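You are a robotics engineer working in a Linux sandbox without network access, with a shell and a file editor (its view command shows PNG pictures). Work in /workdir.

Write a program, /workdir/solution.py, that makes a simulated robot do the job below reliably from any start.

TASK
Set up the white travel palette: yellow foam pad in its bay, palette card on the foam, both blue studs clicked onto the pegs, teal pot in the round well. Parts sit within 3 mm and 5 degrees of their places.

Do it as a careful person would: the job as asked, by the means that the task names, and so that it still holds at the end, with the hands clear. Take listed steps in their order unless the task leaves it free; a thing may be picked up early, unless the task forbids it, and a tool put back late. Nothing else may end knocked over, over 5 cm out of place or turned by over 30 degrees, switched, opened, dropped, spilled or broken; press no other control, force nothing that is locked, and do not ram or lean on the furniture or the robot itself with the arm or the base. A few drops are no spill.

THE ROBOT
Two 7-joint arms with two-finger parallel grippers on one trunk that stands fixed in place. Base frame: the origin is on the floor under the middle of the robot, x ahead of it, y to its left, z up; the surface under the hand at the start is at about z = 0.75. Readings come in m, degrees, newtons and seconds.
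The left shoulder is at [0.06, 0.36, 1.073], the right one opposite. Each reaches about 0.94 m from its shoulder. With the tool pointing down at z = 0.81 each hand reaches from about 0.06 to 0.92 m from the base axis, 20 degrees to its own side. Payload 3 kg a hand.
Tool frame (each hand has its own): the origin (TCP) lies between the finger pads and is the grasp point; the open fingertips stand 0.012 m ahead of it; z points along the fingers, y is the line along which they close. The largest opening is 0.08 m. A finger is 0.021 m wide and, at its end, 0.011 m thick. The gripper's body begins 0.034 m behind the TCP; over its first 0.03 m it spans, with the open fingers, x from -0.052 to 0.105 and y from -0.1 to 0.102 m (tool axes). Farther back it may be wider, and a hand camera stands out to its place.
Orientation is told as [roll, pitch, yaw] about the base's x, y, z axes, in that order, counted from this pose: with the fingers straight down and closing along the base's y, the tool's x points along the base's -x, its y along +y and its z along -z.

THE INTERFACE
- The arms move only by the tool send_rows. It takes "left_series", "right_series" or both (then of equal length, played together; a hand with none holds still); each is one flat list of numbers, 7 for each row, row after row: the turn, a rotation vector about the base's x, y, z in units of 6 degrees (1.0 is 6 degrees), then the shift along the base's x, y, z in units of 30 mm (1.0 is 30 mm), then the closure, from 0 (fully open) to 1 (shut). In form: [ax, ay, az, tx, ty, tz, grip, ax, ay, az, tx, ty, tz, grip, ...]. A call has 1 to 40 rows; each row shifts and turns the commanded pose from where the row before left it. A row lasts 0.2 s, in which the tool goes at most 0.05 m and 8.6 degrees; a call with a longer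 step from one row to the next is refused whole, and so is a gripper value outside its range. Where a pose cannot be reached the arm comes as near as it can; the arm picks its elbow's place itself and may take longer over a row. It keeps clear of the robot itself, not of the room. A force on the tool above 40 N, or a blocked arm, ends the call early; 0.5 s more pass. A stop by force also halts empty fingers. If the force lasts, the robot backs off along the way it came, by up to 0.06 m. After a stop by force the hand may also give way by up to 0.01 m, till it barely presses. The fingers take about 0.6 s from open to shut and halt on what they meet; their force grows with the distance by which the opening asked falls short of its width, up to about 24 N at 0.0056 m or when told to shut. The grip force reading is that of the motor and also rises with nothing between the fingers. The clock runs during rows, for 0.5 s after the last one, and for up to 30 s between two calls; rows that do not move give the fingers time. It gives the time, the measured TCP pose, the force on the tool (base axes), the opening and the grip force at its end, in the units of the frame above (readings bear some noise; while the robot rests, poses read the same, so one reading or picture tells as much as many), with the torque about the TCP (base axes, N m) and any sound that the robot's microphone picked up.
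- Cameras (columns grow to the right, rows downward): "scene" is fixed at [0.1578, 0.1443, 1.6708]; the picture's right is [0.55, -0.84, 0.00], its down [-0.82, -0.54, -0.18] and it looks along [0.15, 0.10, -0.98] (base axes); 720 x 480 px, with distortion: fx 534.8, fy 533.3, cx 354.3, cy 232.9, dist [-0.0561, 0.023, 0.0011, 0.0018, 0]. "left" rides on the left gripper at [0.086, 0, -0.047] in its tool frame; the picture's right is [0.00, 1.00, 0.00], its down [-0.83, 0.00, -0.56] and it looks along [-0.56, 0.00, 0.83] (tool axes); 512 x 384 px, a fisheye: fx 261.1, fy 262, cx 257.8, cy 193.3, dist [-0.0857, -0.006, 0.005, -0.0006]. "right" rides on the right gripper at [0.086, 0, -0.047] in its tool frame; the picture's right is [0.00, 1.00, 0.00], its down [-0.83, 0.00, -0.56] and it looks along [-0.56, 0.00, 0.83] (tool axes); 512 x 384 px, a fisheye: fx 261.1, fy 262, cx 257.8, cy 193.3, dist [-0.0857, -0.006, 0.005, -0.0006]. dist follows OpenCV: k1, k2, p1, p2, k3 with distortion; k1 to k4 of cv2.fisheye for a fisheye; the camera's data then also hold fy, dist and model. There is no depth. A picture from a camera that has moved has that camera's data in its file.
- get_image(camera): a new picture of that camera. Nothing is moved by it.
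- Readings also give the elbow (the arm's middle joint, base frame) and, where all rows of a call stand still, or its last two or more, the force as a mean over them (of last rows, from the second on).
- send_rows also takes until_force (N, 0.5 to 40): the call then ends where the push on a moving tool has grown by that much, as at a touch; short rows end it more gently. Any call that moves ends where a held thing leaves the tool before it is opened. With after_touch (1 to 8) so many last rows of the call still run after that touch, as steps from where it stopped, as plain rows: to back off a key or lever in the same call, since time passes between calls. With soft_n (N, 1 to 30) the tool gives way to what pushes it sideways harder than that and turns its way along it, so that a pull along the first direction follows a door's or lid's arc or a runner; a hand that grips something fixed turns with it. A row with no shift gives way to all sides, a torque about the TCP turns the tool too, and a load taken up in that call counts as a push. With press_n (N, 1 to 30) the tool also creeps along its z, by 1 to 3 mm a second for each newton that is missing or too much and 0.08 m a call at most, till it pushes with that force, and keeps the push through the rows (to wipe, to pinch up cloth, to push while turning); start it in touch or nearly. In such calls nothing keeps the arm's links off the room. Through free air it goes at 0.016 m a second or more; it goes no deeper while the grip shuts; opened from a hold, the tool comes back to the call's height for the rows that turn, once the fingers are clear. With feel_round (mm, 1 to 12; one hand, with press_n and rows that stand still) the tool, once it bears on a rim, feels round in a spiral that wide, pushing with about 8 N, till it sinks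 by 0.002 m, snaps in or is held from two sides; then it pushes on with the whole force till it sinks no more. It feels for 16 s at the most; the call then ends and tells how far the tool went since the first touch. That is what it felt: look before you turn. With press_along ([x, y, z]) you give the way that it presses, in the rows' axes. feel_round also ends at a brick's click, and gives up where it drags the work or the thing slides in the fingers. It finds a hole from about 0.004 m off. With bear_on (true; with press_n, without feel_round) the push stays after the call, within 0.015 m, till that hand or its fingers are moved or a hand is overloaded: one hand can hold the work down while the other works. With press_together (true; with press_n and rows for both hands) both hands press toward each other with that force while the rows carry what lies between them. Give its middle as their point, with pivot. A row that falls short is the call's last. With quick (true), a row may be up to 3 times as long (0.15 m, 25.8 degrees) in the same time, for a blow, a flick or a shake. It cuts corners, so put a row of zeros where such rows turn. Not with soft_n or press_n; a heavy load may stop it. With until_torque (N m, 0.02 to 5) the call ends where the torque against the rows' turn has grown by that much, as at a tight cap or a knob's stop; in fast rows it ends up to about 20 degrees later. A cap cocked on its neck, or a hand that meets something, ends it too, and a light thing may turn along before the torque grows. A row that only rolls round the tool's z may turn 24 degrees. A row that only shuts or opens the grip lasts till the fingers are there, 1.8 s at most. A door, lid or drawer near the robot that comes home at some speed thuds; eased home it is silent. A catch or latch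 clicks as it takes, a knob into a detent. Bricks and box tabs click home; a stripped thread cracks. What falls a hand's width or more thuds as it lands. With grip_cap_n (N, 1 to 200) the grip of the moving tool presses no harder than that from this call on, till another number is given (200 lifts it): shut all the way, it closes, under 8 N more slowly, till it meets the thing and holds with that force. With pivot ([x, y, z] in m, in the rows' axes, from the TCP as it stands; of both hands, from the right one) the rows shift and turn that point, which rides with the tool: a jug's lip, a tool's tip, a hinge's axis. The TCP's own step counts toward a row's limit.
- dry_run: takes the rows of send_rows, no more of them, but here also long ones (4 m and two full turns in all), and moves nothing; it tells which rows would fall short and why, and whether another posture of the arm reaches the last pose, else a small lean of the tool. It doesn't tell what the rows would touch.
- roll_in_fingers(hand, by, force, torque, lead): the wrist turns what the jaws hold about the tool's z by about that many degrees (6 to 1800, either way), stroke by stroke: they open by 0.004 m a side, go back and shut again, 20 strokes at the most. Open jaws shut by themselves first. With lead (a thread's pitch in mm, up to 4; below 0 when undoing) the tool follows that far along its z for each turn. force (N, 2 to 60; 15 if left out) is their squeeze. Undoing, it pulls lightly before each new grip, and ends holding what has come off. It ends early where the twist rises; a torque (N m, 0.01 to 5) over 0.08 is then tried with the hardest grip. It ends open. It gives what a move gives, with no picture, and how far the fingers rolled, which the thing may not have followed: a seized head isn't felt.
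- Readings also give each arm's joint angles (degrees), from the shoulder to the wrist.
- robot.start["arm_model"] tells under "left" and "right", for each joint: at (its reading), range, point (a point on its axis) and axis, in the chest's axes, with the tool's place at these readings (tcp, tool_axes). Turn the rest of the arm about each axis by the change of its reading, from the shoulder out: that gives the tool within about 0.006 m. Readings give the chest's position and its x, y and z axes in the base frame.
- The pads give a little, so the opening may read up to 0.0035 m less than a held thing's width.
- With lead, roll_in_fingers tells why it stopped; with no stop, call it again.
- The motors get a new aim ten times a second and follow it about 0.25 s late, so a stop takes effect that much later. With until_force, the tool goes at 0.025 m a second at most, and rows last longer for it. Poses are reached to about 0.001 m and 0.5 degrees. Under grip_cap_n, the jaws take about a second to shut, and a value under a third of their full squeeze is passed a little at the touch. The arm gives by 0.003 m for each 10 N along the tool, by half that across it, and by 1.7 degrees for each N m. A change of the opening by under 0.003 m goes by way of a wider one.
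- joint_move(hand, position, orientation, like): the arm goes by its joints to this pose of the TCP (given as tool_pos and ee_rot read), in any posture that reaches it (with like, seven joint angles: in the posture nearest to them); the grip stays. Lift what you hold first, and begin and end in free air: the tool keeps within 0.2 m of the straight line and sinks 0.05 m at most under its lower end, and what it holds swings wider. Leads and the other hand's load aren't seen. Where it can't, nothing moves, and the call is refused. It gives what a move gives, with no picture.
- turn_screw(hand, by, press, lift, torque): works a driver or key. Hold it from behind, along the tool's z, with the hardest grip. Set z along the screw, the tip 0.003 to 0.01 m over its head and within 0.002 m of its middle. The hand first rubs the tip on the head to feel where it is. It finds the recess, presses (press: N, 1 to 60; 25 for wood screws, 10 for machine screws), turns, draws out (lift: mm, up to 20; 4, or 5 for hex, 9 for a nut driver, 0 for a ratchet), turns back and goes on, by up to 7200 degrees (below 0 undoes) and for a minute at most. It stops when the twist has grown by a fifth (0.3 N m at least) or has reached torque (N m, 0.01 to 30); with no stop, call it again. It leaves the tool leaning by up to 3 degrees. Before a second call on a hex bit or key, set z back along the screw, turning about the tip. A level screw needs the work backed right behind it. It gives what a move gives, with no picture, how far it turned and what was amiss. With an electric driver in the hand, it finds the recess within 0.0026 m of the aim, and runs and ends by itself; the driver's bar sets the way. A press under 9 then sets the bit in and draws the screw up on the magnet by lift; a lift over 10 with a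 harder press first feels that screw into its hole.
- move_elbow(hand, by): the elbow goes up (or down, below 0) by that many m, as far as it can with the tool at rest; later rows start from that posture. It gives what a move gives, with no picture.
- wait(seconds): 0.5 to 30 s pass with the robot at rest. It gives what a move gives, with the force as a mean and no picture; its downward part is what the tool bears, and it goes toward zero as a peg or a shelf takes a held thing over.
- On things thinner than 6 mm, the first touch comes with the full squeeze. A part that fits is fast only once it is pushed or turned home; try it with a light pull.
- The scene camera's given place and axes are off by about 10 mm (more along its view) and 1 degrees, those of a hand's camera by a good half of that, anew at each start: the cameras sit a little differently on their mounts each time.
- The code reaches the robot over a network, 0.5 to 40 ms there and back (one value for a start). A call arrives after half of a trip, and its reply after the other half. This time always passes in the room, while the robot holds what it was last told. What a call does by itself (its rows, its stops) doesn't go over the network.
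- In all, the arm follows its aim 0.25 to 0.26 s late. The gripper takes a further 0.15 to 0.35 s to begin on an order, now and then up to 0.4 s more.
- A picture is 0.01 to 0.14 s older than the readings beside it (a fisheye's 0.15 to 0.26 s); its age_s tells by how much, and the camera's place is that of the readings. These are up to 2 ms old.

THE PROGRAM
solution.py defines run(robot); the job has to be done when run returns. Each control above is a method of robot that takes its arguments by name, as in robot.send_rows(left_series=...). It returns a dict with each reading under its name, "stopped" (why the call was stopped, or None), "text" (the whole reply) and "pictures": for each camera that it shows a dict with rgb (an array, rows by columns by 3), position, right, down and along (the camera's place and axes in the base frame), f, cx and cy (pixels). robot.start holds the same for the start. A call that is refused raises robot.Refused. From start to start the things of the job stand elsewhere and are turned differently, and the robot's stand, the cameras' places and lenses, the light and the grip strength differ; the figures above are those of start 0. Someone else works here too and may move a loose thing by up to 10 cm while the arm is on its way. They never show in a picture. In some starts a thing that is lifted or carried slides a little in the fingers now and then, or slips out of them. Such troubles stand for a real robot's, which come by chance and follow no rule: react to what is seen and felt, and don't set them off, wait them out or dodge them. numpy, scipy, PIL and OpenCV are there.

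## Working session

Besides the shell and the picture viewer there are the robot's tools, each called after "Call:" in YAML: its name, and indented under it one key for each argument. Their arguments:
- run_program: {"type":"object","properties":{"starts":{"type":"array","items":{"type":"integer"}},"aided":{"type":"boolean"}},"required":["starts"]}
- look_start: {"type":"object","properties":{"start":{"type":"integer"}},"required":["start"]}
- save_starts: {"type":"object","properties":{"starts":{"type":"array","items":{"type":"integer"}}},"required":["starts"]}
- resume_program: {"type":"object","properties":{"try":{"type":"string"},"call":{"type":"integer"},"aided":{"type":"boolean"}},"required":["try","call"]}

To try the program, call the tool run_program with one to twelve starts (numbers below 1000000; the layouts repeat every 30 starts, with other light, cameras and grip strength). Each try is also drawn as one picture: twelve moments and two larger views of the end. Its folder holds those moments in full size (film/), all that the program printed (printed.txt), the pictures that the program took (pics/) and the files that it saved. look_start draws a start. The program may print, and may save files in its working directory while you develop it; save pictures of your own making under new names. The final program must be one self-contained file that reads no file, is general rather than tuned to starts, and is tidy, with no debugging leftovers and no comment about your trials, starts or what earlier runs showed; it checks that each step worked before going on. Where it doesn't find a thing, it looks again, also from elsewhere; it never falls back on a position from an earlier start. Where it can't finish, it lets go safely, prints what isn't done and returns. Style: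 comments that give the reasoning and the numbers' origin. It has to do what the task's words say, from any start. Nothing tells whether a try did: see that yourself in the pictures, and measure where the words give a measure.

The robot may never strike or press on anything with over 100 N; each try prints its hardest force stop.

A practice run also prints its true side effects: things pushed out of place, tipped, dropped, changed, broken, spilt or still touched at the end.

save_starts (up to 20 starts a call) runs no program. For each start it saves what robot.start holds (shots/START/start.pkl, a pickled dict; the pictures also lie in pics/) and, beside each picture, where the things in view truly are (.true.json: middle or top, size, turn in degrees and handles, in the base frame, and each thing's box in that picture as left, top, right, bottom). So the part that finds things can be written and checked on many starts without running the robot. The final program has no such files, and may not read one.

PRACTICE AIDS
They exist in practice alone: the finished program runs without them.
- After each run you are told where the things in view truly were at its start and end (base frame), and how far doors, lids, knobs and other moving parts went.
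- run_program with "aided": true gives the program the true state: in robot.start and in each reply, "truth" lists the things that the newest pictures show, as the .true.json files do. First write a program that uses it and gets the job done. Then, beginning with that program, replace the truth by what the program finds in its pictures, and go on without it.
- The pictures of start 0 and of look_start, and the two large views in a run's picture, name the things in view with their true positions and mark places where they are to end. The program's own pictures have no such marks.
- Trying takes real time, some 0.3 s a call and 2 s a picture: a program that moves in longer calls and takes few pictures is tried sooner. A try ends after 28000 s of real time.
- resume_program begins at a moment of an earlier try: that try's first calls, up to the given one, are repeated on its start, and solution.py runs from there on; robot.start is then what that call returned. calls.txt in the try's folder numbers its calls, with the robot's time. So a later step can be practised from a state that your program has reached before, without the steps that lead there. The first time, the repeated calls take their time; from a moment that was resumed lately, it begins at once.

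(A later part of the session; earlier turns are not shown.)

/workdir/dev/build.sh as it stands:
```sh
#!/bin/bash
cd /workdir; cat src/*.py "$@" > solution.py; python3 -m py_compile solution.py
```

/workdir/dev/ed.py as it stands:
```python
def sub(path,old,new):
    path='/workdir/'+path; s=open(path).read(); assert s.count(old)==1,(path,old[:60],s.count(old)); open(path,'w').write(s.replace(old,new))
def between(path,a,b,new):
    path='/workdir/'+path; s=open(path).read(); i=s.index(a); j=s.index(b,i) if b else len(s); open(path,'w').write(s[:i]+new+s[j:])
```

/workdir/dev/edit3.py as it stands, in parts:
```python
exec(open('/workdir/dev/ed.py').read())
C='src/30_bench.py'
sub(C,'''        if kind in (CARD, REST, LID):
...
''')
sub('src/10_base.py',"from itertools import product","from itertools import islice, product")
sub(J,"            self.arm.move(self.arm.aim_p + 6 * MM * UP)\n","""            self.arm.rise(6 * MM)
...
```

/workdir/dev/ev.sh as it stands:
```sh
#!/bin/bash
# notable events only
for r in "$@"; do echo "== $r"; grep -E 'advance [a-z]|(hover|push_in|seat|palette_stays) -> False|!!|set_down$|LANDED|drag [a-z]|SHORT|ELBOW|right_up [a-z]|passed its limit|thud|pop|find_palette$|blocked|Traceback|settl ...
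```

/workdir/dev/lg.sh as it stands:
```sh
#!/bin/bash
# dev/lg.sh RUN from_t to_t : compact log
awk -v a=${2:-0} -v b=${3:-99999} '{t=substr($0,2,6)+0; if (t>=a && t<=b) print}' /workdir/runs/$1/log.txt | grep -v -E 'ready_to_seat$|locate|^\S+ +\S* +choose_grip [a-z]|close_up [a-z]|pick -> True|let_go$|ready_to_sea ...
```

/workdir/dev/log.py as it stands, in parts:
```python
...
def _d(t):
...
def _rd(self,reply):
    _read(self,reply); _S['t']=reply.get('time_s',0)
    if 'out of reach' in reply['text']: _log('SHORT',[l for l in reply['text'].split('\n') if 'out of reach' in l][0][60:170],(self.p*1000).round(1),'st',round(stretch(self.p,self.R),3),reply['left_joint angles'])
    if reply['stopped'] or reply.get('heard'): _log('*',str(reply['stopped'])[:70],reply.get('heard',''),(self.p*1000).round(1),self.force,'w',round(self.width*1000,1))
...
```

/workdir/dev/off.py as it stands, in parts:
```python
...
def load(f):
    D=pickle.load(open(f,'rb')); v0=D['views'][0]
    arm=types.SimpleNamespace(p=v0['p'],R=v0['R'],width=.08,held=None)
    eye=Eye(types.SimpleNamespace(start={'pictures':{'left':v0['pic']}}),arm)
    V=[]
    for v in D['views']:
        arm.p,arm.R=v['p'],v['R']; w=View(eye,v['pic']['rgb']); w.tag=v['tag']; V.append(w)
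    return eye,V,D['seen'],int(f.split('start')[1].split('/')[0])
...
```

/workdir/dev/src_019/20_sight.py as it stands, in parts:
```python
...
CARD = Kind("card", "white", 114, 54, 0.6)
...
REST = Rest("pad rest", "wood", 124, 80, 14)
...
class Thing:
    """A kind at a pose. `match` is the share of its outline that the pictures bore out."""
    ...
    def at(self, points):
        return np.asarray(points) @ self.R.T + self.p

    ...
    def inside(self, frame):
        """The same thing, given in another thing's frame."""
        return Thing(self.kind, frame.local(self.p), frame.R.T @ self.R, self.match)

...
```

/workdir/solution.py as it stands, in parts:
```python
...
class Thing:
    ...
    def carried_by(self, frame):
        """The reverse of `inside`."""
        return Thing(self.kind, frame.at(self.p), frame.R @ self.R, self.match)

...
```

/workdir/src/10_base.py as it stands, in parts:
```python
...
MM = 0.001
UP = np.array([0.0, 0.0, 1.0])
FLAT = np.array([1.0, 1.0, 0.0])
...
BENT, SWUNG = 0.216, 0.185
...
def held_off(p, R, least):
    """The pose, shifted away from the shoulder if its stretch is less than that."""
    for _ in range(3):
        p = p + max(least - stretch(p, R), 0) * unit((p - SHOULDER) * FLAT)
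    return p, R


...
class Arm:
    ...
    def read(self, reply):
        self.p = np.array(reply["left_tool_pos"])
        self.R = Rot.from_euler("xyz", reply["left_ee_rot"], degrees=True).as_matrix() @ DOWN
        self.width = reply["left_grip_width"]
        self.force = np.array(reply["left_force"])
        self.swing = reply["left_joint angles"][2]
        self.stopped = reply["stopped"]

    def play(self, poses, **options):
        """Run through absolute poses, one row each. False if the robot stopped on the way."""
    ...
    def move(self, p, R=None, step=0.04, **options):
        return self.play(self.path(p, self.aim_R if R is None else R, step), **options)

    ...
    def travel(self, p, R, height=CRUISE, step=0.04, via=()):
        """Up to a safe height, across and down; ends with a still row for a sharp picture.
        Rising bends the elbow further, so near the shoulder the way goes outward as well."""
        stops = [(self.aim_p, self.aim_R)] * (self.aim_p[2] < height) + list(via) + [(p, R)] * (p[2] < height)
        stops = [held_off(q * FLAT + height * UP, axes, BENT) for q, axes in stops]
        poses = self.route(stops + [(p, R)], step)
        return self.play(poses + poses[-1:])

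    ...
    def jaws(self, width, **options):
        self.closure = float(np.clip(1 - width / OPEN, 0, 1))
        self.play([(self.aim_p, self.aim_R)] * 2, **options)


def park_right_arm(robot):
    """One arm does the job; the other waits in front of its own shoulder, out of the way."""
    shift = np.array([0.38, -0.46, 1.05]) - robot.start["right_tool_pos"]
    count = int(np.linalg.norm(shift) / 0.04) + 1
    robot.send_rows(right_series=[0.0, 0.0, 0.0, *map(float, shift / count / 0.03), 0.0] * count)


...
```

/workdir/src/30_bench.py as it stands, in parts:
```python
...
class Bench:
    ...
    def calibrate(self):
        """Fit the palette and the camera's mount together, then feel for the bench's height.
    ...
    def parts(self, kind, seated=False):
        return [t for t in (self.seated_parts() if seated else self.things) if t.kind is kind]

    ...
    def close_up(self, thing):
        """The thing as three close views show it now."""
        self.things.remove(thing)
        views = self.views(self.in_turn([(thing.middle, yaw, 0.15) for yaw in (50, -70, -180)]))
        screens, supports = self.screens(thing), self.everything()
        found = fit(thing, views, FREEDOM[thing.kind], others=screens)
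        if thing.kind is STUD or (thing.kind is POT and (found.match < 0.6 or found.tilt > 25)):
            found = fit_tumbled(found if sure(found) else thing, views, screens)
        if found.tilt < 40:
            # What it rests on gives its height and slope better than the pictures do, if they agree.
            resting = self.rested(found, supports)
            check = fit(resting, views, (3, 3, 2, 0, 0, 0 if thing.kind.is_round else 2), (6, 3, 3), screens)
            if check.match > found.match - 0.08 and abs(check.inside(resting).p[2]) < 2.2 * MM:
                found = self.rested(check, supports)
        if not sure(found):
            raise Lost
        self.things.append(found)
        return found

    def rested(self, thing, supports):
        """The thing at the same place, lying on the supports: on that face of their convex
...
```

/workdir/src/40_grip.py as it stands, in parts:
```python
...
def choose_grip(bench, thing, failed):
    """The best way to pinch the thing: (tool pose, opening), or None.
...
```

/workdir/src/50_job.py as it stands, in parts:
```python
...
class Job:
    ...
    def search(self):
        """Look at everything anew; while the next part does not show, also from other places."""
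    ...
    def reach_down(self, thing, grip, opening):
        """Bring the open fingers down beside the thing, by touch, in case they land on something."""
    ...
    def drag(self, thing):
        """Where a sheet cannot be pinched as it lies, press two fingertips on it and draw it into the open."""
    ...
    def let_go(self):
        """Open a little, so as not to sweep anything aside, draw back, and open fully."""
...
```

```bash
cd /workdir && python3 - <<'E'
exec(open('/workdir/dev/ed.py').read())
sub('src/10_base.py','''        stops = [(self.aim_p, self.aim_R)] * (self.aim_p[2] < height) + list(via) + [(p, R)] * (p[2] < height)
        stops = [held_off(q * FLAT + height * UP, axes, BENT) for q, axes in stops]
''','''        stops = [held_off(q * FLAT + height * UP, axes, BENT)
                 for q, axes in [(self.aim_p, self.aim_R), *via, (p, R)] if q[2] < height]
''')
E
cat > dev/smoke.py <<'E'
# kinematic stand-in: replays the recorded picture nearest in pose. Only to catch Python errors.
import sys,pickle,os,numpy as np
from scipy.spatial.transform import Rotation as Rot
run_=sys.argv[1] if len(sys.argv)>1 else '019_start93'
os.makedirs('/tmp/smoke',exist_ok=True); os.chdir('/tmp/smoke')
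D=pickle.load(open(f'/workdir/runs/{run_}/data.pkl','rb'))['views']
DOWN=np.diag([-1.,1,-1])
class Fake:
    class Refused(Exception): pass
    def __init__(s):
        s.p,s.R,s.w,s.t,s.i,s.n=D[0]['p'].copy(),D[0]['R'].copy(),.08,0,0,0
        s.start=dict(s.reply(),pictures={'left':D[0]['pic']},right_tool_pos=np.array([.48,.06,1.04]))
    def reply(s,stopped=None,heard=''):
        return {'left_tool_pos':s.p.tolist(),'left_ee_rot':Rot.from_matrix(s.R@DOWN).as_euler('xyz',degrees=True).tolist(),'left_grip_width':s.w,'left_force':[0,0,0],'left_joint angles':[0]*7,'stopped':stopped,'text':'','time_s':s.t,'heard':heard}
    def send_rows(s,left_series=None,right_series=None,**o):
        s.n+=1
        if s.n>int(os.environ.get('N',400)): raise SystemExit('enough')
        if left_series is None: return s.reply()
        rows=np.reshape(left_series,(-1,7)); assert len(rows)<=40
        for r in rows:
            if np.linalg.norm(r[3:6])*.03>.05 or np.linalg.norm(r[:3])*6>8.6 or not 0<=r[6]<=1: raise s.Refused(str(r))
            s.t+=.2; s.p=s.p+r[3:6]*.03; s.R=Rot.from_rotvec(r[:3]*6,degrees=True).as_matrix()@s.R; s.w=(1-r[6])*.08
            if r[6]==1:
                h=next((v['width'] for v in D[s.i:] if v['held']),.053); s.w=h
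            if s.p[2]<.7621: s.p[2]=.7621; return s.reply('touch')
        return s.reply()
    def get_image(s,camera):
        k=min(range(len(D)),key=lambda k:np.linalg.norm(D[k]['p']-s.p)+.1*np.linalg.norm(D[k]['R']-s.R)+2e-4*abs(k-s.i-1)); s.i=k
        return dict(s.reply(),pictures={'left':D[k]['pic']},truth=D[k]['truth'])
G={}; exec(compile(open('/workdir/solution.py').read(),'solution.py','exec'),G)
# use the recorded pose with each picture
_V=G['View'].__init__
def vi(self,eye,rgb):
    _V(self,eye,rgb); k=F.i; self.tool=G['Thing'](None,D[k]['p'],D[k]['R']); self.load=eye.arm.held and eye.arm.held.carried_by(self.tool)
G['View'].__init__=vi
F=Fake(); G['run'](F)
E
dev/build.sh dev/x4.py dev/log.py && time N=60 python3 dev/smoke.py 021_start122; tail -25 /tmp/smoke/log.txt | cut -c1-200
```

```text
ine 1667, in f
    _S['calls']+=1; return v(*a,**kw)
                           ~^^^^^^^^^
  File "/workdir/dev/smoke.py", line 17, in send_rows
    if s.n>int(os.environ.get('N',400)): raise SystemExit('enough')
                                         ^^^^^^^^^^^^^^^^^^^^^^^^^^
SystemExit: enough

pictures 38 robot s 134.40000000000092 real s 33
         ~~~~~~~~^^^^^^^
  File "solution.py", line 1600, in g
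    try: r=f(*a,**k)
           ~^^^^^^^^
  File "solution.py", line 1341, in drag
    self.let_go()
    ~~~~~~~~~~~^^
  File "solution.py", line 1600, in g
    try: r=f(*a,**k)
           ~^^^^^^^^
  File "solution.py", line 1523, in let_go
    arm.move(*held_off(arm.aim_p * FLAT + max(arm.aim_p[2], CRUISE) * UP, arm.aim_R, BENT))
    ~~~~~~~~^^^^^^^^^^^^^^^^^^^^^^^^^^^^^^^^^^^^^^^^^^^^^^^^^^^^^^^^^^^^^^^^^^^^^^^^^^^^^^^
  File "solution.py", line 161, in move
    return self.play(self.path(p, self.aim_R if R is None else R, step), **options)
           ~~~~~~~~~^^^^^^^^^^^^^^^^^^^^^^^^^^^^^^^^^^^^^^^^^^^^^^^^^^^^^^^^^^^^^^^
  File "solution.py", line 135, in play
    reply = self.robot.send_rows(left_series=[float(v) for v in rows], **options)
  File "solution.py", line 1667, in f
    _S['calls']+=1; return v(*a,**kw)
                           ~^^^^^^^^^
  File "/workdir/dev/smoke.py", line 17, in send_rows
    if s.n>int(os.environ.get('N',400)): raise SystemExit('enough')
                                         ^^^^^^^^^^^^^^^^^^^^^^^^^^
SystemExit: enough
real	0m33.747s
user	0m33.058s
sys	0m0.848s
```

Call:
run_program:
  starts: [122,127,136,116]
  aided: true

```text
start 122: the program ran to its end; ended at 514 s after 253 calls; force stops 2, the hardest at 40 N; side effects: none; picture: runs/024_start122/film.png
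truly, at the start (base frame, m): travel palette middle [0.598, 0.113, 0.761], turned -108.0 degrees; yellow foam pad middle [0.686, 0.392, 0.767], turned -45.0 degrees; palette card middle [0.74, 0.293, 0.75], turned 88.0 degrees; teal water pot middle [0.652, -0.04, 0.765], turned -63.0 degrees; blue press stud middle [0.637, 0.425, 0.757], turned 3.0 degrees; blue press stud middle [0.706, 0.015, 0.757], turned -67.0 degrees; round battlement middle [0.44, 0.578, 0.749], turned 0.0 degrees; pad rest middle [0.65, 0.342, 0.757], turned -90.0 degrees; model barrel middle [0.828, -0.062, 0.77], turned -90.0 degrees; model altar middle [0.865, 0.04, 0.766], turned -118.0 degrees; blue capped turret middle [0.364, 0.64, 0.761], turned 0.0 degrees; short castle wall middle [0.442, 0.678, 0.761], turned 94.0 degrees; model crate middle [0.85, -0.135, 0.767], turned -78.0 degrees; work mat middle [0.895, -0.04, 0.751], turned -90.0 degrees; model wall middle [0.925, -0.038, 0.77], turned -66.0 degrees; model tower middle [0.955, 0.055, 0.788], turned -90.0 degrees
truly, at the end (base frame, m): travel palette middle [0.598, 0.113, 0.761], turned -108.0 degrees; yellow foam pad middle [0.726, 0.401, 0.767], turned -50.0 degrees; palette card middle [0.757, 0.248, 0.75], turned 89.0 degrees; teal water pot middle [0.652, -0.04, 0.765], turned -63.0 degrees; blue press stud middle [0.679, 0.438, 0.757], turned 2.0 degrees; blue press stud middle [0.706, 0.015, 0.757], turned -67.0 degrees; pad rest middle [0.679, 0.358, 0.757], turned -99.0 degrees; palette lid middle [0.9, 0.315, 0.756], turned -89.0 degrees; model altar middle [0.865, 0.04, 0.766], turned -118.0 degrees; model tower middle [0.955, 0.055, 0.788], turned -90.0 degrees; top desk drawer unit drawer middle [0.698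, 0.26, 0.537], slid to 0.0 (shut 0.0, open 0.315); model barrel middle [0.828, -0.062, 0.77], turned -90.0 degrees; work mat middle [0.895, -0.04, 0.751], turned -90.0 degrees; model wall middle [0.925, -0.038, 0.77], turned -66.0 degrees; second desk drawer unit drawer middle [0.698, 0.26, 0.441], slid to 0.0 (shut 0.0, open 0.315); model crate middle [0.85, -0.135, 0.767], turned -78.0 degrees
truly, parts that move: top desk drawer unit drawer slides from 0 (shut) to 315 (open) mm: 0 at the start, 0 to 0 on the way, 0 at the end; second desk drawer unit drawer slides from 0 (shut) to 315 (open) mm: 0 at the start, 0 to 0 on the way, 0 at the end
pictures 65 robot s 514.2 real s 633

start 127: the program ran to its end; ended at 384 s after 231 calls; force stops 0; side effects: none; picture: runs/024_start127/film.png
truly, at the start (base frame, m): travel palette middle [0.697, 0.094, 0.761], turned -98.0 degrees; yellow foam pad middle [0.767, 0.313, 0.767], turned -176.0 degrees; palette card middle [0.799, 0.393, 0.758], turned -69.0 degrees; teal water pot middle [0.785, 0.119, 0.765], turned 112.0 degrees; blue press stud middle [0.691, 0.24, 0.757], turned 98.0 degrees; blue press stud middle [0.831, 0.012, 0.757], turned -137.0 degrees; pad rest middle [0.715, 0.347, 0.757], turned -89.0 degrees; round battlement middle [0.54, 0.578, 0.749], turned 0.0 degrees; model barrel middle [0.928, -0.062, 0.77], turned -90.0 degrees; blue capped turret middle [0.464, 0.64, 0.761], turned 0.0 degrees; model crate middle [0.95, -0.135, 0.767], turned -78.0 degrees
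truly, at the end (base frame, m): travel palette middle [0.697, 0.094, 0.761], turned -98.0 degrees; yellow foam pad middle [0.799, 0.282, 0.767], turned -176.0 degrees; palette card middle [0.833, 0.383, 0.75], turned -69.0 degrees; teal water pot middle [0.785, 0.119, 0.765], turned 112.0 degrees; blue press stud middle [0.691, 0.24, 0.757], turned 98.0 degrees; blue press stud middle [0.831, 0.012, 0.757], turned -137.0 degrees; pad rest middle [0.746, 0.315, 0.757], turned -88.0 degrees; palette lid middle [1.0, 0.315, 0.756], turned -89.0 degrees; top desk drawer unit drawer middle [0.798, 0.26, 0.537], slid to 0.0 (shut 0.0, open 0.315); round battlement middle [0.54, 0.578, 0.749], turned 0.0 degrees; model altar middle [0.965, 0.04, 0.766], turned -118.0 degrees; model tower middle [1.055, 0.055, 0.788], turned -90.0 degrees; second desk drawer unit drawer middle [0.798, 0.26, 0.441], slid to 0.0 (shut 0.0, open 0.315)
truly, parts that move: top desk drawer unit drawer slides from 0 (shut) to 315 (open) mm: 0 at the start, 0 to 0 on the way, 0 at the end; second desk drawer unit drawer slides from 0 (shut) to 315 (open) mm: 0 at the start, 0 to 0 on the way, 0 at the end; third desk drawer unit drawer slides from 0 (shut) to 315 (open) mm: 0 at the start, 0 to 0 on the way, 0 at the end
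pictures 45 robot s 384.4 real s 428

start 136: the program ran to its end; ended at 227 s after 112 calls; force stops 0; side effects: none; picture: runs/024_start136/film.png
truly, at the start (base frame, m): travel palette middle [0.642, 0.147, 0.761], turned -90.0 degrees; yellow foam pad middle [0.718, 0.336, 0.767], turned -14.0 degrees; palette card middle [0.833, 0.365, 0.758], turned -93.0 degrees; teal water pot middle [0.776, 0.23, 0.765], turned -139.0 degrees; blue press stud middle [0.623, 0.38, 0.757], turned -136.0 degrees; blue press stud middle [0.732, 0.059, 0.757], turned -120.0 degrees; round battlement middle [0.49, 0.578, 0.749], turned 0.0 degrees; blue capped turret middle [0.414, 0.64, 0.761], turned 0.0 degrees
truly, at the end (base frame, m): travel palette middle [0.642, 0.146, 0.761], turned -90.0 degrees; yellow foam pad middle [0.702, 0.272, 0.767], turned -14.0 degrees; palette card middle [0.821, 0.365, 0.75], turned -84.0 degrees; teal water pot middle [0.776, 0.23, 0.765], turned -139.0 degrees; blue press stud middle [0.623, 0.38, 0.757], turned -136.0 degrees; blue press stud middle [0.732, 0.059, 0.757], turned -120.0 degrees; palette lid middle [0.963, 0.305, 0.756], turned -85.0 degrees; pad rest middle [0.706, 0.302, 0.757], turned -92.0 degrees; top desk drawer unit drawer middle [0.748, 0.26, 0.537], slid to 0.0 (shut 0.0, open 0.315); model altar middle [0.915, 0.04, 0.766], turned -118.0 degrees; model tower middle [1.005, 0.055, 0.788], turned -90.0 degrees; second desk drawer unit drawer middle [0.748, 0.26, 0.441], slid to 0.0 (shut 0.0, open 0.315); work mat middle [0.945, -0.04, 0.751], turned -90.0 degrees
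truly, parts that move: top desk drawer unit drawer slides from 0 (shut) to 315 (open) mm: 0 at the start, 0 to 0 on the way, 0 at the end; second desk drawer unit drawer slides from 0 (shut) to 315 (open) mm: 0 at the start, 0 to 0 on the way, 0 at the end; third desk drawer unit drawer slides from 0 (shut) to 315 (open) mm: 0 at the start, 0 to 0 on the way, 0 at the end
pictures 44 robot s 226.8 real s 326

start 116: the program ran to its end; ended at 354 s after 222 calls; force stops 0; side effects: none; picture: runs/024_start116/film.png
truly, at the start (base frame, m): travel palette middle [0.634, 0.202, 0.761], turned -92.0 degrees; yellow foam pad middle [0.637, 0.434, 0.766], turned -125.0 degrees; palette card middle [0.847, 0.22, 0.758], turned -7.0 degrees; teal water pot middle [0.705, 0.013, 0.765], turned 3.0 degrees; blue press stud middle [0.748, 0.26, 0.757], turned 15.0 degrees; blue press stud middle [0.821, 0.357, 0.757], turned -158.0 degrees; pad rest middle [0.7, 0.392, 0.757], turned -90.0 degrees; round battlement middle [0.49, 0.628, 0.749], turned 0.0 degrees
truly, at the end (base frame, m): travel palette middle [0.634, 0.202, 0.761], turned -92.0 degrees; yellow foam pad middle [0.636, 0.446, 0.763], turned -127.0 degrees; palette card middle [0.828, 0.2, 0.757], turned -5.0 degrees; teal water pot middle [0.705, 0.013, 0.765], turned 3.0 degrees; blue press stud middle [0.748, 0.26, 0.757], turned 15.0 degrees; blue press stud middle [0.821, 0.357, 0.757], turned -158.0 degrees; model altar middle [0.915, 0.09, 0.766], turned -118.0 degrees; model tower middle [1.005, 0.105, 0.788], turned -90.0 degrees; model barrel middle [0.878, -0.012, 0.77], turned -90.0 degrees; work mat middle [0.945, 0.01, 0.751], turned -90.0 degrees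; pad rest middle [0.701, 0.392, 0.757], turned -91.0 degrees; palette lid middle [1.0, 0.361, 0.756], turned -95.0 degrees; top desk drawer unit drawer middle [0.748, 0.31, 0.537], slid to 0.0 (shut 0.0, open 0.315); model pillar middle [1.01, -0.075, 0.779], turned -65.0 degrees; second desk drawer unit drawer middle [0.748, 0.31, 0.441], slid to 0.0 (shut 0.0, open 0.315)
truly, parts that move: top desk drawer unit drawer slides from 0 (shut) to 315 (open) mm: 0 at the start, 0 to 0 on the way, 0 at the end; second desk drawer unit drawer slides from 0 (shut) to 315 (open) mm: 0 at the start, 0 to 0 on the way, 0 at the end
pictures 34 robot s 354.4 real s 385
```

```bash
cd /workdir && for s in 122 127 136 116; do echo == $s; cut -c1-190 runs/024_start$s/res.txt; done; dev/ev.sh 024_start122 024_start127 024_start136 024_start116
```

```text
== 122
before foam pad[686.  392.3 764.4] y135.2 p1.0 r-1.0 m0.96 ERR[-0.   0.2  0.4] 0.2
 wanted [48. 13.  0.] got [42. 11. -1.] foam pad[727.6 403.6 763.9] y133.3 p0.2 r0.2 m0.95 ERR[-0.4 -0.4 -0.1] 0.3
before card[767.  293.4 750.8] y91.1 p-0.2 r-0.5 m0.93 ERR[-0.   0.4  1.1] 0.1
 wanted [ -28. -106.    0.] got [-11. -51.  -1.] card[756.1 242.9 750. ] y88.1 p0.0 r0.0 m1.00 ERR[ 0.1 -0.1  0.3] 0.1
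before card[756.  243.2 750. ] y88.1 p0.0 r0.0 m1.00 ERR[0.  0.2 0.3] 0.1
 wanted [-14.   4.   0.] got [-10.   2.   0.] card[746.4 245.6 750. ] y88.3 p0.0 r0.0 m1.00 ERR[-0.6 -0.4  0.3] 0.3
card card[746.5 245.7 750. ] y88.3 p0.0 r0.0 m1.00 ERR[-0.5 -0.3  0.3] 0.3 | tool[745.5 213.7 762. ] yaw -92 lean 0.0 st 0.621 roll -0.0 pitch 0.0
n3 z0 762.1 z1 762.0 f1 3.6 -> w53.5 z762.0 f2.7 up z762.7 w53.6 
n2 z0 762.0 z1 761.9 f1 2.6 -> w57.1 z761.9 f1.0 up z764.5 w48.3 stopped in row 1 (left hand): the force on the tool passed i
card card[746.8 246.2 750. ] y88.0 p0.0 r0.0 m1.00 ERR[-0.2  0.2  0.3] 0.0 | tool[745.5 210.2 762. ] yaw -92 lean 0.0 st 0.622 roll -0.0 pitch -0.0
n4 z0 761.9 z1 761.8 f1 3.4 -> w57.2 z762.3 f0.6 up z764.7 w42.1 stopped in row 1 (left hand): the force on the tool passed i
card card[747.  246.2 750. ] y88.1 p0.0 r0.0 m1.00 ERR[0.  0.2 0.3] 0.1 | tool[745.6 202.2 762. ] yaw -92 lean 0.0 st 0.624 roll -0.0 pitch 0.0
n3 z0 761.9 z1 761.9 f1 1.5 -> w53.5 z761.9 f3.4 up z762.9 w53.5 
n2 z0 761.9 z1 761.9 f1 2.4 -> w53.3 z761.9 f0.4 up z763.1 w53.3 
n4 z0 762.0 z1 762.0 f1 5.4 -> w53.4 z762.0 f4.0 up z762.0 w53.4 
n3 z0 761.9 z1 761.9 f1 3.8 -> w53.5 z762.0 f3.9 up z762.7 w53.5 
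n2 z0 761.9 z1 761.8 f1 2.9 -> w53.2 z761.8 f3.0 up z762.8 w53.2 
n4 z0 761.9 z1 761.9 f1 4.2 -> w53.4 z761.9 f3.9 up z762.8 w53.4 
n3 z0 761.8 z1 761.8 f1 3.7 -> w53.5 z761.8 f4.1 up z762.7 w53.5 
n2 z0 761.9 z1 761.9 f1 3.2 -> w53.4 z761.9 f4.0 up z762.8 w53.4 
n4 z0 761.9 z1 762.1 f1 3.4 -> w0.1 z762.4 f4.7 up z763.0 w0.1 
no grip
== 127
before foam pad[766.5 312.9 764.2] y3.8 p-0.0 r-0.0 m0.99 ERR[-0.5 -0.1  0.2] -0.2
 wanted [ 35. -35.   0.] got [ 32. -34.  -0.] foam pad[798.  279.4 764.1] y3.6 p0.2 r3.6 m0.96 ERR[ 0.  -0.8  0. ] -0.4
before card[832.  361.3 756.3] y111.5 p0.2 r14.8 m0.90 ERR[ 0.1 -0.7 -1.4] 0.5
 wanted [ 0. 30.  0.] got [ 0.  4. -6.] card[832.3 364.8 749.8] y111.2 p-0.3 r0.5 m0.91 ERR[-0.7 -0.2  0.1] 0.2
before card[832.6 365.2 750.5] y111.2 p0.3 r-0.5 m0.89 ERR[-0.4  0.2  0.8] 0.2
 wanted [ 0. 30.  0.] got [ 2. 16. -0.] card[834.5 380.9 750.2] y111.4 p-0.0 r-0.0 m0.97 ERR[ 0.5 -0.1  0.5] 0.4
card card[834.3 381.2 750.2] y111.4 p-0.0 r-0.0 m0.75 ERR[0.3 0.2 0.5] 0.4 | tool[831.4 388.6 762.2] yaw -69 lean 0.0 st 0.691 roll 0.0 pitch -0.0
n3 z0 762.1 z1 761.9 f1 3.9 -> w53.3 z761.9 f4.0 up z762.8 w53.7 
n2 z0 761.9 z1 761.9 f1 2.3 -> w53.6 z761.9 f2.9 up z761.9 w53.6 
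n4 z0 762.1 z1 762.1 f1 3.5 -> w53.3 z762.1 f2.7 up z762.9 w53.3 
n3 z0 762.0 z1 761.9 f1 4.0 -> w53.3 z761.9 f2.6 up z762.7 w53.3 
n2 z0 761.8 z1 761.8 f1 3.3 -> w53.4 z761.8 f3.5 up z762.9 w53.4 
n4 z0 762.0 z1 762.0 f1 3.3 -> w53.5 z762.0 f3.9 up z762.8 w53.5 
n3 z0 761.9 z1 761.9 f1 4.6 -> w53.5 z761.9 f2.7 up z763.9 w53.5 
n2 z0 762.0 z1 762.0 f1 2.1 -> w53.4 z762.0 f1.7 up z763.0 w53.4 
n4 z0 761.9 z1 761.9 f1 3.2 -> w53.3 z761.9 f4.4 up z763.0 w53.3 
n3 z0 762.1 z1 762.1 f1 3.0 -> w53.2 z762.1 f2.1 up z762.1 w53.2 
n2 z0 762.0 z1 762.0 f1 2.8 -> w53.6 z762.0 f2.4 up z762.0 w53.6 
n4 z0 762.1 z1 762.0 f1 4.1 -> w53.3 z762.0 f3.2 up z762.9 w53.3 
n3 z0 762.2 z1 762.2 f1 2.9 -> w53.4 z762.2 f2.5 up z762.9 w53.4 
n2 z0 762.1 z1 762.1 f1 2.1 -> w53.5 z762.0 f-0.6 up z763.3 w53.5 
n4 z0 762.0 z1 762.0 f1 3.7 -> w53.4 z762.0 f4.4 up z763.8 w53.4 
== 136
before foam pad[718.4 334.6 763.4] y166.0 p-3.8 r16.6 m0.98 ERR[ 0.4 -0.6 -0.8] 0.0
 wanted [-21. -77.   0.] got [-17. -64.   0.] foam pad[701.5 270.3 763.5] y165.8 p-4.0 r17.1 m0.98 ERR[-0.5 -0.8 -0.7] -0.2
before card[833.4 365.7 758.5] y87.4 p1.9 r-14.2 m1.00 ERR[0.3 0.7 0.8] 0.4
 wanted [-29.  -8.   0.] got [-5. -1. -1.] card[827.9 365.1 757.2] y89.4 p1.2 r-13.0 m1.00 ERR[-0.1  0.1  0.5] 0.4
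before card[828.2 364.8 757.2] y89.4 p1.2 r-13.2 m0.99 ERR[ 0.1 -0.2  0.5] 0.4
 wanted [-30.   0.   0.] got [-8.  0. -1.] card[820.6 365.1 755.9] y95.7 p0.0 r-12.5 m1.00 ERR[-0.4  0.1  6.2] -0.3
no grip
== 116
before foam pad[638.  432.7 763.5] y54.9 p0.0 r-29.4 m0.88 ERR[-0.2 -0.5  0.1] -0.1
 wanted [ 8. 29.  0.] got [-1. 13. -4.] foam pad[637.  445.9 759.9] y52.8 p-0.0 r-21.2 m0.91 ERR[ 0.1  0.5 -0.3] -0.2
before card[847.2 219.9 757.9] y173.3 p-8.1 r0.0 m0.89 ERR[ 0.2 -0.1  0.2] 0.3
 wanted [-21. -21.   0.] got [-12. -16.  -1.] card[835.1 204.1 757. ] y174.7 p-7.2 r0.0 m1.00 ERR[0.  0.1 0.3] -0.3
before card[835.2 203.6 757.6] y174.7 p-6.9 r0.1 m0.96 ERR[ 0.1 -0.4  0.9] -0.3
 wanted [-14.  -4.   0.] got [-7. -3. -1.] card[827.9 200.9 757.1] y174.3 p-6.5 r0.0 m0.93 ERR[-0.1 -0.1  0.4] 0.3
card card[828.2 200.5 757. ] y174.4 p-6.6 r-0.0 m0.98 ERR[ 0.1 -0.5  0.3] 0.4 | tool[826.9 200.6 767.5] yaw -6 lean 6.6 st 0.680 roll 0.0 pitch -6.6
n3 z0 767.1 z1 763.3 f1 2.5 -> w53.3 z763.3 f2.6 up z764.1 w53.3 
n2 z0 767.8 z1 763.9 f1 0.2 -> w53.4 z763.9 f2.2 up z764.7 w53.4 
n4 z0 767.9 z1 763.1 f1 3.5 -> w53.6 z763.2 f3.0 up z764.1 w53.6 
n3 z0 767.6 z1 763.2 f1 -0.3 -> w53.5 z763.1 f3.9 up z764.0 w53.5 
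n2 z0 768.4 z1 764.8 f1 -0.1 -> w53.6 z765.0 f2.4 up z765.7 w53.6 
n4 z0 767.6 z1 763.2 f1 3.8 -> w53.2 z763.2 f3.4 up z763.2 w53.2 
n3 z0 768.1 z1 763.2 f1 0.3 -> w53.2 z763.2 f3.3 up z763.2 w53.2 
n2 z0 767.5 z1 763.7 f1 0.7 -> w53.4 z763.9 f2.6 up z764.6 w53.4 
n4 z0 767.6 z1 762.9 f1 2.4 -> w53.5 z762.9 f4.3 up z764.3 w53.5 
n3 z0 767.5 z1 763.2 f1 1.9 -> w53.6 z763.2 f1.7 up z764.0 w53.4 
n2 z0 768.2 z1 764.3 f1 0.2 -> w53.5 z764.1 f3.2 up z765.0 w53.5 
n4 z0 767.3 z1 763.1 f1 3.3 -> w53.4 z763.1 f3.9 up z764.0 w53.4 
n3 z0 768.1 z1 763.1 f1 0.9 -> w53.6 z763.2 f2.4 up z763.9 w53.6 
n2 z0 767.6 z1 764.0 f1 -0.7 -> w53.5 z764.0 f2.3 up z765.0 w53.5 
n4 z0 767.2 z1 763.1 f1 3.0 -> w53.5 z763.3 f3.6 up z763.9 w53.5 
== 024_start122
find_palette choose_drag foam pad[686 392.3 764.4] y135.2 p1.0 r-1.0 m0.9 drag foam pad[686 392.3 764.4] y135.2 p1.0 r-1.0 m0.96 ERR[- choose_drag foam pad[686 392.3 764.4] y135.2 p1.0 r-1.0 m0.9 !close_up choose_drag card[767 293.4 750.8] y91.1 p-0.2 r-0.5 m0.93 ER drag card[767 293.4 750.8] y91.1 p-0.2 r-0.5 m0.93 ERR[-0 0. choose_drag card[767 293.4 750.8] y91.1 p-0.2 r-0.5 m0.93 ER !close_up choose_drag card[756 243.2 750 ] y88.1 p0.0 r0.0 m1.00 ERR[0 drag card[756 243.2 750 ] y88.1 p0.0 r0.0 m1.00 ERR[0 0.2 0. choose_drag card[756 243.2 750 ] y88.1 p0.0 r0.0 m1.00 ERR[0 * stopped in row 1 (left hand): the force on the tool passed * stopped in row 1 (left hand): the force on the tool passed 

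== 024_start127
find_palette choose_drag foam pad[766.5 312.9 764.2] y3.8 p-0.0 r-0.0 m0. drag foam pad[766.5 312.9 764.2] y3.8 p-0.0 r-0.0 m0.99 ERR[ choose_drag foam pad[766.5 312.9 764.2] y3.8 p-0.0 r-0.0 m0. !close_up choose_drag card[832 361.3 756.3] y111.5 p0.2 r14.8 m0.90 ER drag card[832 361.3 756.3] y111.5 p0.2 r14.8 m0.90 ERR[0.1 - choose_drag card[832 361.3 756.3] y111.5 p0.2 r14.8 m0.90 ER choose_drag card[832.6 365.2 750.5] y111.2 p0.3 r-0.5 m0.89 drag card[832.6 365.2 750.5] y111.2 p0.3 r-0.5 m0.89 ERR[-0. choose_drag card[832.6 365.2 750.5] y111.2 p0.3 r-0.5 m0.89 

== 024_start136
find_palette choose_drag foam pad[718.4 334.6 763.4] y166.0 p-3.8 r16.6 m drag foam pad[718.4 334.6 763.4] y166.0 p-3.8 r16.6 m0.98 ER choose_drag foam pad[718.4 334.6 763.4] y166.0 p-3.8 r16.6 m choose_drag card[833.4 365.7 758.5] y87.4 p1.9 r-14.2 m1.00 drag card[833.4 365.7 758.5] y87.4 p1.9 r-14.2 m1.00 ERR[0.3 choose_drag card[833.4 365.7 758.5] y87.4 p1.9 r-14.2 m1.00 !close_up choose_drag card[828.2 364.8 757.2] y89.4 p1.2 r-13.2 m0.99 drag card[828.2 364.8 757.2] y89.4 p1.2 r-13.2 m0.99 ERR[0.1 choose_drag card[828.2 364.8 757.2] y89.4 p1.2 r-13.2 m0.99 

== 024_start116
find_palette choose_drag foam pad[638 432.7 763.5] y54.9 p0.0 r-29.4 m0.8 drag foam pad[638 432.7 763.5] y54.9 p0.0 r-29.4 m0.88 ERR[- choose_drag foam pad[638 432.7 763.5] y54.9 p0.0 r-29.4 m0.8 choose_drag card[847.2 219.9 757.9] y173.3 p-8.1 r0.0 m0.89 drag card[847.2 219.9 757.9] y173.3 p-8.1 r0.0 m0.89 ERR[0.2 choose_drag card[847.2 219.9 757.9] y173.3 p-8.1 r0.0 m0.89 choose_drag card[835.2 203.6 757.6] y174.7 p-6.9 r0.1 m0.96 drag card[835.2 203.6 757.6] y174.7 p-6.9 r0.1 m0.96 ERR[0.1 choose_drag card[835.2 203.6 757.6] y174.7 p-6.9 r0.1 m0.96 
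```

```bash
cd /workdir
W=700 dev/ev.sh 019_start103 019_start91 019_start97 019_start106 019_start116; for s in 103 91 97 106; do echo == $s; dev/lg.sh 019_start$s | grep -E 'close_up -> card|reach_down card|jaws 0|held|touch|rest\[' | sed -n '1,22p' | cut -c1-175 | sed -E 's/reach_down card.*tool/reach_down tool/' | grep -v -E 'w (2|3)[0-9]\.'; done
```

```text
== 019_start103
find_palette 58:foam ready_to_seat- set_down 101:foam 168:card !pick 239:card !pick 319:card 397:outer 457:inner 508:pot 

== 019_start91
find_palette 56:foam 122:card ready_to_seat- set_down 170:card !pick 237:card 307:outer !pick 358:outer 417:inner push_in- push_in- 484:pot 

== 019_start97
find_palette 62:foam 130:card !pick 202:card 282:outer 339:inner ready_to_seat- set_down 378:inner 429:pot 

== 019_start106
find_palette 57:foam 128:card !pick 201:card !pick 292:card ready_to_seat- set_down SLIP !carry 374:card ready_to_seat- set_down SLIP !carry 442:card SLIP !carry 531:card 590:outer 648:inner push_in- push_in- 715:pot !pick 760:pot 

== 019_start116
find_palette 63:foam !pick 151:foam SLIP !pick 245:foam ready_to_seat- set_down 314:foam 380:card 433:outer 488:inner 543:pot push_in- push_in- push_in- push_in- push_in- push_in- settle False [631 124.3 792.9] [-0.3 1.7 1 ] [0.15 0.24 -0 ] push_in- seat- set_down !advance 712:pot 

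== 103
[36.5] pad rest[700.2 341.5 750. ] y-0.3 m0.78
[82.8] * touch [775.1 274.9 765.9] [-0.7 0. 1.3] w 66.8
[85.0] jaws 0 -> 53.7 at [775.1 274.9 765.9] [-0.1 -0.6 0.9]
[86.3] held [2.7 -0.6 8.2] [0.2 12. ] w 53.7
[97.2] * touch [655.3 -42.9 763.5] [-0.8 0.1 0.2] w 53.7
[127.6] jaws 0 -> 54.2 at [654.4 -39.1 763.2] [0.4 0. 0. ]
[129.0] held [0.2 0. 13.5] [0.1 -0. ] w 54.2
[133.1] held [0.2 0. 13.5] [0.1 -0. ] w 54.2
[180.6] close_up -> card[840.6 141. 758.3] y2.3 p0.1 r19.5 m1.00 ERR[-0.4 -0.1 -0.5] 0.3
[196.2] reach_down tool[824.7 139.5 766.5] yaw 2 lean 11.0 st 0.689 60.0
[201.3] * touch [825.9 139.2 766.6] [0.3 0.6 0.4] w 59.9
[207.6] jaws 0 -> 33.8 at [826.6 139.6 770.8] [0.7 2.4 7.1]
[239.1] pad rest[699.8 341.5 749.7] y-0.1 m0.69 ERR[-0.2 -0.5 -0.3] -0.1
[259.0] close_up -> card[841.7 130.3 757.4] y1.8 p-0.0 r16.6 m0.92 ERR[-0.3 0.2 0.7] -0.2
[278.0] reach_down tool[813.7 129.2 762.6] yaw 2 lean 5.0 st 0.692 66.0
[283.2] * touch [813.2 129.1 762.8] [0.2 -0.3 0.5] w 66.0
[289.0] jaws 0 -> 34.1 at [814.9 129.7 767.5] [-0.3 1.7 7.7]
[319.8] pad rest[699.7 341.8 749.7] y-0.3 m0.73
[338.0] close_up -> card[843.5 122. 749.4] y0.9 p0.0 r0.2 m0.97 ERR[-0.5 0. -0.3] -0.1
[360.1] reach_down tool[799.5 121.3 761.7] yaw 1 lean 0.0 st 0.696 66.0
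== 91
[36.7] pad rest[699.7 442.1 750. ] y179.9 m0.90
[81.8] jaws 0 -> 54.7 at [808.8 415.4 770.8] [0.5 -0.2 0. ]
[83.1] held [-7.6 -0.2 13.1] [-2. 3.9] w 54.7
[87.8] held [-7.6 -0.2 13.1] [-2. 3.9] w 54.7
[134.3] close_up -> card[888.8 340.9 761.6] y101.4 p-2.8 r-16.5 m0.94 ERR[-0.3 -0.1 0.8] 0.4
[148.7] reach_down tool[893.6 301.6 773.7] yaw -78 lean 16.8 st 0.702 60.0
[153.5] * touch [894.2 301.9 773.7] [-1.1 0.2 -0.6] w 59.9
[155.1] jaws 0 -> 53.4 at [894.2 302. 773.7] [-1.1 0. 0.4]
[156.4] held [28.1 1.5 10.5] [0. 4.1] w 53.4
[166.5] * touch [773.7 95.9 762.4] [0.1 -0.5 0.1] w 53.4
[181.4] close_up -> card[773.5 136.6 750. ] y90.5 m0.85 ERR[0.5 0.6 0.3] 0.5
[194.1] reach_down tool[773.5 136.6 762. ] yaw -90 lean 0.0 st 0.667 66.0
[201.2] * touch [774.1 136.7 762.3] [0.2 0. 0.5] w 66.6
[206.3] jaws 0 -> 0.0 at [773.6 136.3 762.6] [-0.4 0.2 3.5]
[237.5] pad rest[701.1 444.1 750. ] y-0.0 m0.57
[256.9] close_up -> card[768.5 135.6 750. ] y90.2 m0.93 ERR[-0.5 0.6 0.3] 0.2
[272.1] reach_down tool[768.5 135.6 762. ] yaw 90 lean 0.0 st 0.663 66.0
[277.3] * touch [768.6 136.2 761.8] [-0.8 0.5 0.8] w 65.6
[279.2] jaws 0 -> 53.1 at [768.6 136.2 761.9] [-0.2 0.2 -0.5]
[280.5] held [0.6 0. 11.9] [0. 0.] w 53.1
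== 97
[43.0] pad rest[714. 347.8 750. ] y-178.6 m0.87
[88.3] jaws 0 -> 54.4 at [767.1 312.2 777.5] [-0.5 -0.4 0.4]
[89.6] held [0.4 0. 13.4] [0. 0.] w 54.4
[93.8] held [0.4 -0. 13.4] [-0. 0.] w 54.4
[141.3] close_up -> card[799.2 392.8 757.3] y111.3 p-0.0 r15.5 m0.97 ERR[0.3 -0.2 -0.4] 0.3
[159.7] reach_down tool[805.2 377.9 762.1] yaw -69 lean 0.0 st 0.665 66.0
[164.9] * touch [805.2 378. 761.8] [-0.5 1.5 0.3] w 65.7
[170.6] jaws 0 -> 38.3 at [805.9 377.7 766.1] [-0.1 -0.5 6.2]
[202.7] pad rest[715.3 347.1 750.1] y0.9 m0.80
[222.6] close_up -> card[806.4 394.7 750.1] y111.5 m1.00 ERR[-0.6 -0.3 0.4] -0.5
[241.7] reach_down tool[797.6 417.1 762.1] yaw -69 lean 0.0 st 0.660 66.0
[247.8] * touch [797.8 417.2 762. ] [0.9 0.3 0. ] w 65.6
[249.7] jaws 0 -> 53.4 at [797.5 417.5 762.1] [0. 0.1 0. ]
[251.0] held [-24.3 -0. 12.2] [-0.5 0.1] w 53.4
[255.2] held [-24.3 -0. 12.2] [-0.5 0.1] w 53.4
[312.5] jaws 0 -> 22.7 at [691.1 239.5 764.2] [0.5 0.5 -0.1]
[365.4] jaws 0 -> 22.5 at [827.9 13.6 764.8] [-0.1 0.5 0. ]
== 106
[36.9] pad rest[722.3 366.6 750. ] y-2.0 m0.92
[83.2] jaws 0 -> 54.6 at [737.3 333.5 778.3] [0.4 0.9 0.2]
[84.5] held [19.3 0. 15. ] [3.5 -0.1] w 54.6
[89.0] held [19.3 0. 15. ] [3.5 -0.1] w 54.6
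[139.5] close_up -> card[833.3 365.6 758.4] y87.5 p1.9 r-14.1 m0.80 ERR[0.2 0.6 0.7] 0.5
[158.2] reach_down tool[833.7 381.4 763.9] yaw -93 lean 2.1 st 0.686 66.0
[163.4] * touch [834. 381.6 764.8] [-0.4 -0.2 0.1] w 65.9
[169.1] jaws 0 -> 33.4 at [834.6 381.6 769.5] [2.3 0.2 8. ]
[201.6] pad rest[722.4 366.9 749.9] y178.0 m0.91
[220.2] close_up -> card[825.6 366.5 757.8] y88.7 p1.7 r-13.4 m1.00 ERR[-0.5 0.4 0.1] -0.3
[247.8] reach_down tool[824.9 366.3 765.2] yaw -91 lean 4.4 st 0.669 66.0
[254.3] * touch [825.2 366.6 765.3] [-0.4 -0.4 -0.4] w 65.8
[260.1] jaws 0 -> 34.1 at [825.8 366.2 769.6] [1.2 1.2 6.9]
[292.7] pad rest[723.2 366.6 749.9] y178.0 m0.92
[309.1] close_up -> card[816.8 367.4 757.9] y88.8 p1.8 r-13.3 m0.96 ERR[-0.3 0.4 0.2] -0.2
[329.7] reach_down tool[816.5 383.2 765.1] yaw -91 lean 4.3 st 0.662 66.0
[335.4] * touch [816.8 383.7 765.1] [0. 0.8 0.5] w 65.9
[337.3] jaws 0 -> 52.7 at [816.8 383.8 765.1] [1.5 -0.2 -0.3]
[338.6] held [-16.3 0. 7.2] [-1.9 -9.2] w 52.7
[342.1] * stopped in row 8 (left hand): the held thing left the tool; the comman [819.9 269.3 803.7] [-0.2 -2. 0.2] w 46.0
```

```bash
cd /workdir && python3 - <<'E'
exec(open('/workdir/dev/ed.py').read())
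sub('src/30_bench.py','''            if check.match > found.match - 0.08 and abs(check.inside(resting).p[2]) < 2.2 * MM:
                found = self.rested(check, supports)
''','''            rise = check.inside(resting).p[2]
            if check.match > found.match - 0.08 and abs(rise) < 2.2 * MM:
                found = Thing(thing.kind, check.at(-rise * UP), check.R, check.match)
''')
E
cat > dev/x5.py <<'E'


def experiment(robot):
    """pinches with a partial close"""
    park_right_arm(robot); job=Job(robot); b,arm=job.bench,job.arm; b.calibrate()
    out=open('res.txt','w')
    def P(*a): print(*a,file=out,flush=True)
    def look(kind):
        for _ in range(2):
            try: return b.close_up(b.parts(kind)[0])
            except (Lost,IndexError): job.search()
    todo=[(0,3),(2,3),(0,6),(2,6)]*6
    for rnd in range(4):
        if not todo: break
        thing=look(CARD); g=choose_grip(b,thing,[])
        if g is None: P('no grip'); break
        grip,opening=g; P('card',_d(thing),'|',_d(grip),'roll',round(np.degrees(np.arcsin(grip.R[2,1])),1),'pitch',round(np.degrees(np.arcsin(grip.R[2,0])),1))
        arm.jaws(opening); arm.travel(grip.at(-0.025*UP),grip.R); fails=0
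        W=CARD.width*abs(grip.R[:,1]@thing.R[:,1])
        while todo:
            n,under=todo.pop(0)
            try: job.reach_down(thing,grip,opening)
            except Lost: P('lost'); break
            z0=arm.p[2]; o=dict(press_n=n) if n else {}
            if n: arm.play([(arm.aim_p,arm.aim_R)]*4,**o)
            arm.jaws(W-under*MM,grip_cap_n=10,**o); w=arm.width; f2=arm.force.copy(); st=arm.stopped; w2=w3=0
            if n: arm.aim_p=arm.p
            ok=not st and w>W-min(under-1.2,3)*MM
            if ok:
                arm.jaws(0,grip_cap_n=10); w2=arm.width
                arm.move(arm.aim_p+2*MM*UP); w3=arm.width
            else: fails+=1
            P(f'n{n} u{under} z0 {z0*1000:.1f} -> w{w*1000:.1f} f{f2[2]:.1f} shut {w2*1000:.1f} up {w3*1000:.1f}','' if ok and w3>.05 else 'FAIL',str(st)[30:60] if st else '')
            arm.jaws(opening,grip_cap_n=200); arm.move(arm.aim_p-0.005*arm.aim_R[:,2])
            if fails>=3 or (ok and w3<.05): break
        job.let_go()
E
dev/build.sh dev/x5.py dev/log.py && N=40 python3 dev/smoke.py 021_start122 | tail -3; cat /tmp/smoke/res.txt
```

```text
SystemExit: enough

pictures 14 robot s 54.600000000000236 real s 16
card card[740.  292.9 750.5] y88.1 p-0.1 r-0.0 m0.99 ERR[ 0.  -0.1  0.8] 0.1 | tool[739.8 284.9 762.1] yaw -92 lean 0.0 st 0.604 roll 0.0 pitch -0.0
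n0 u3 z0 762.1 -> w51.0 f0.0 shut 0.0 up 0.0 FAIL 
n2 u3 z0 762.1 -> w51.0 f0.0 shut 0.0 up 0.0 FAIL 
n0 u6 z0 762.1 -> w48.0 f0.0 shut 0.0 up 0.0 FAIL 
```

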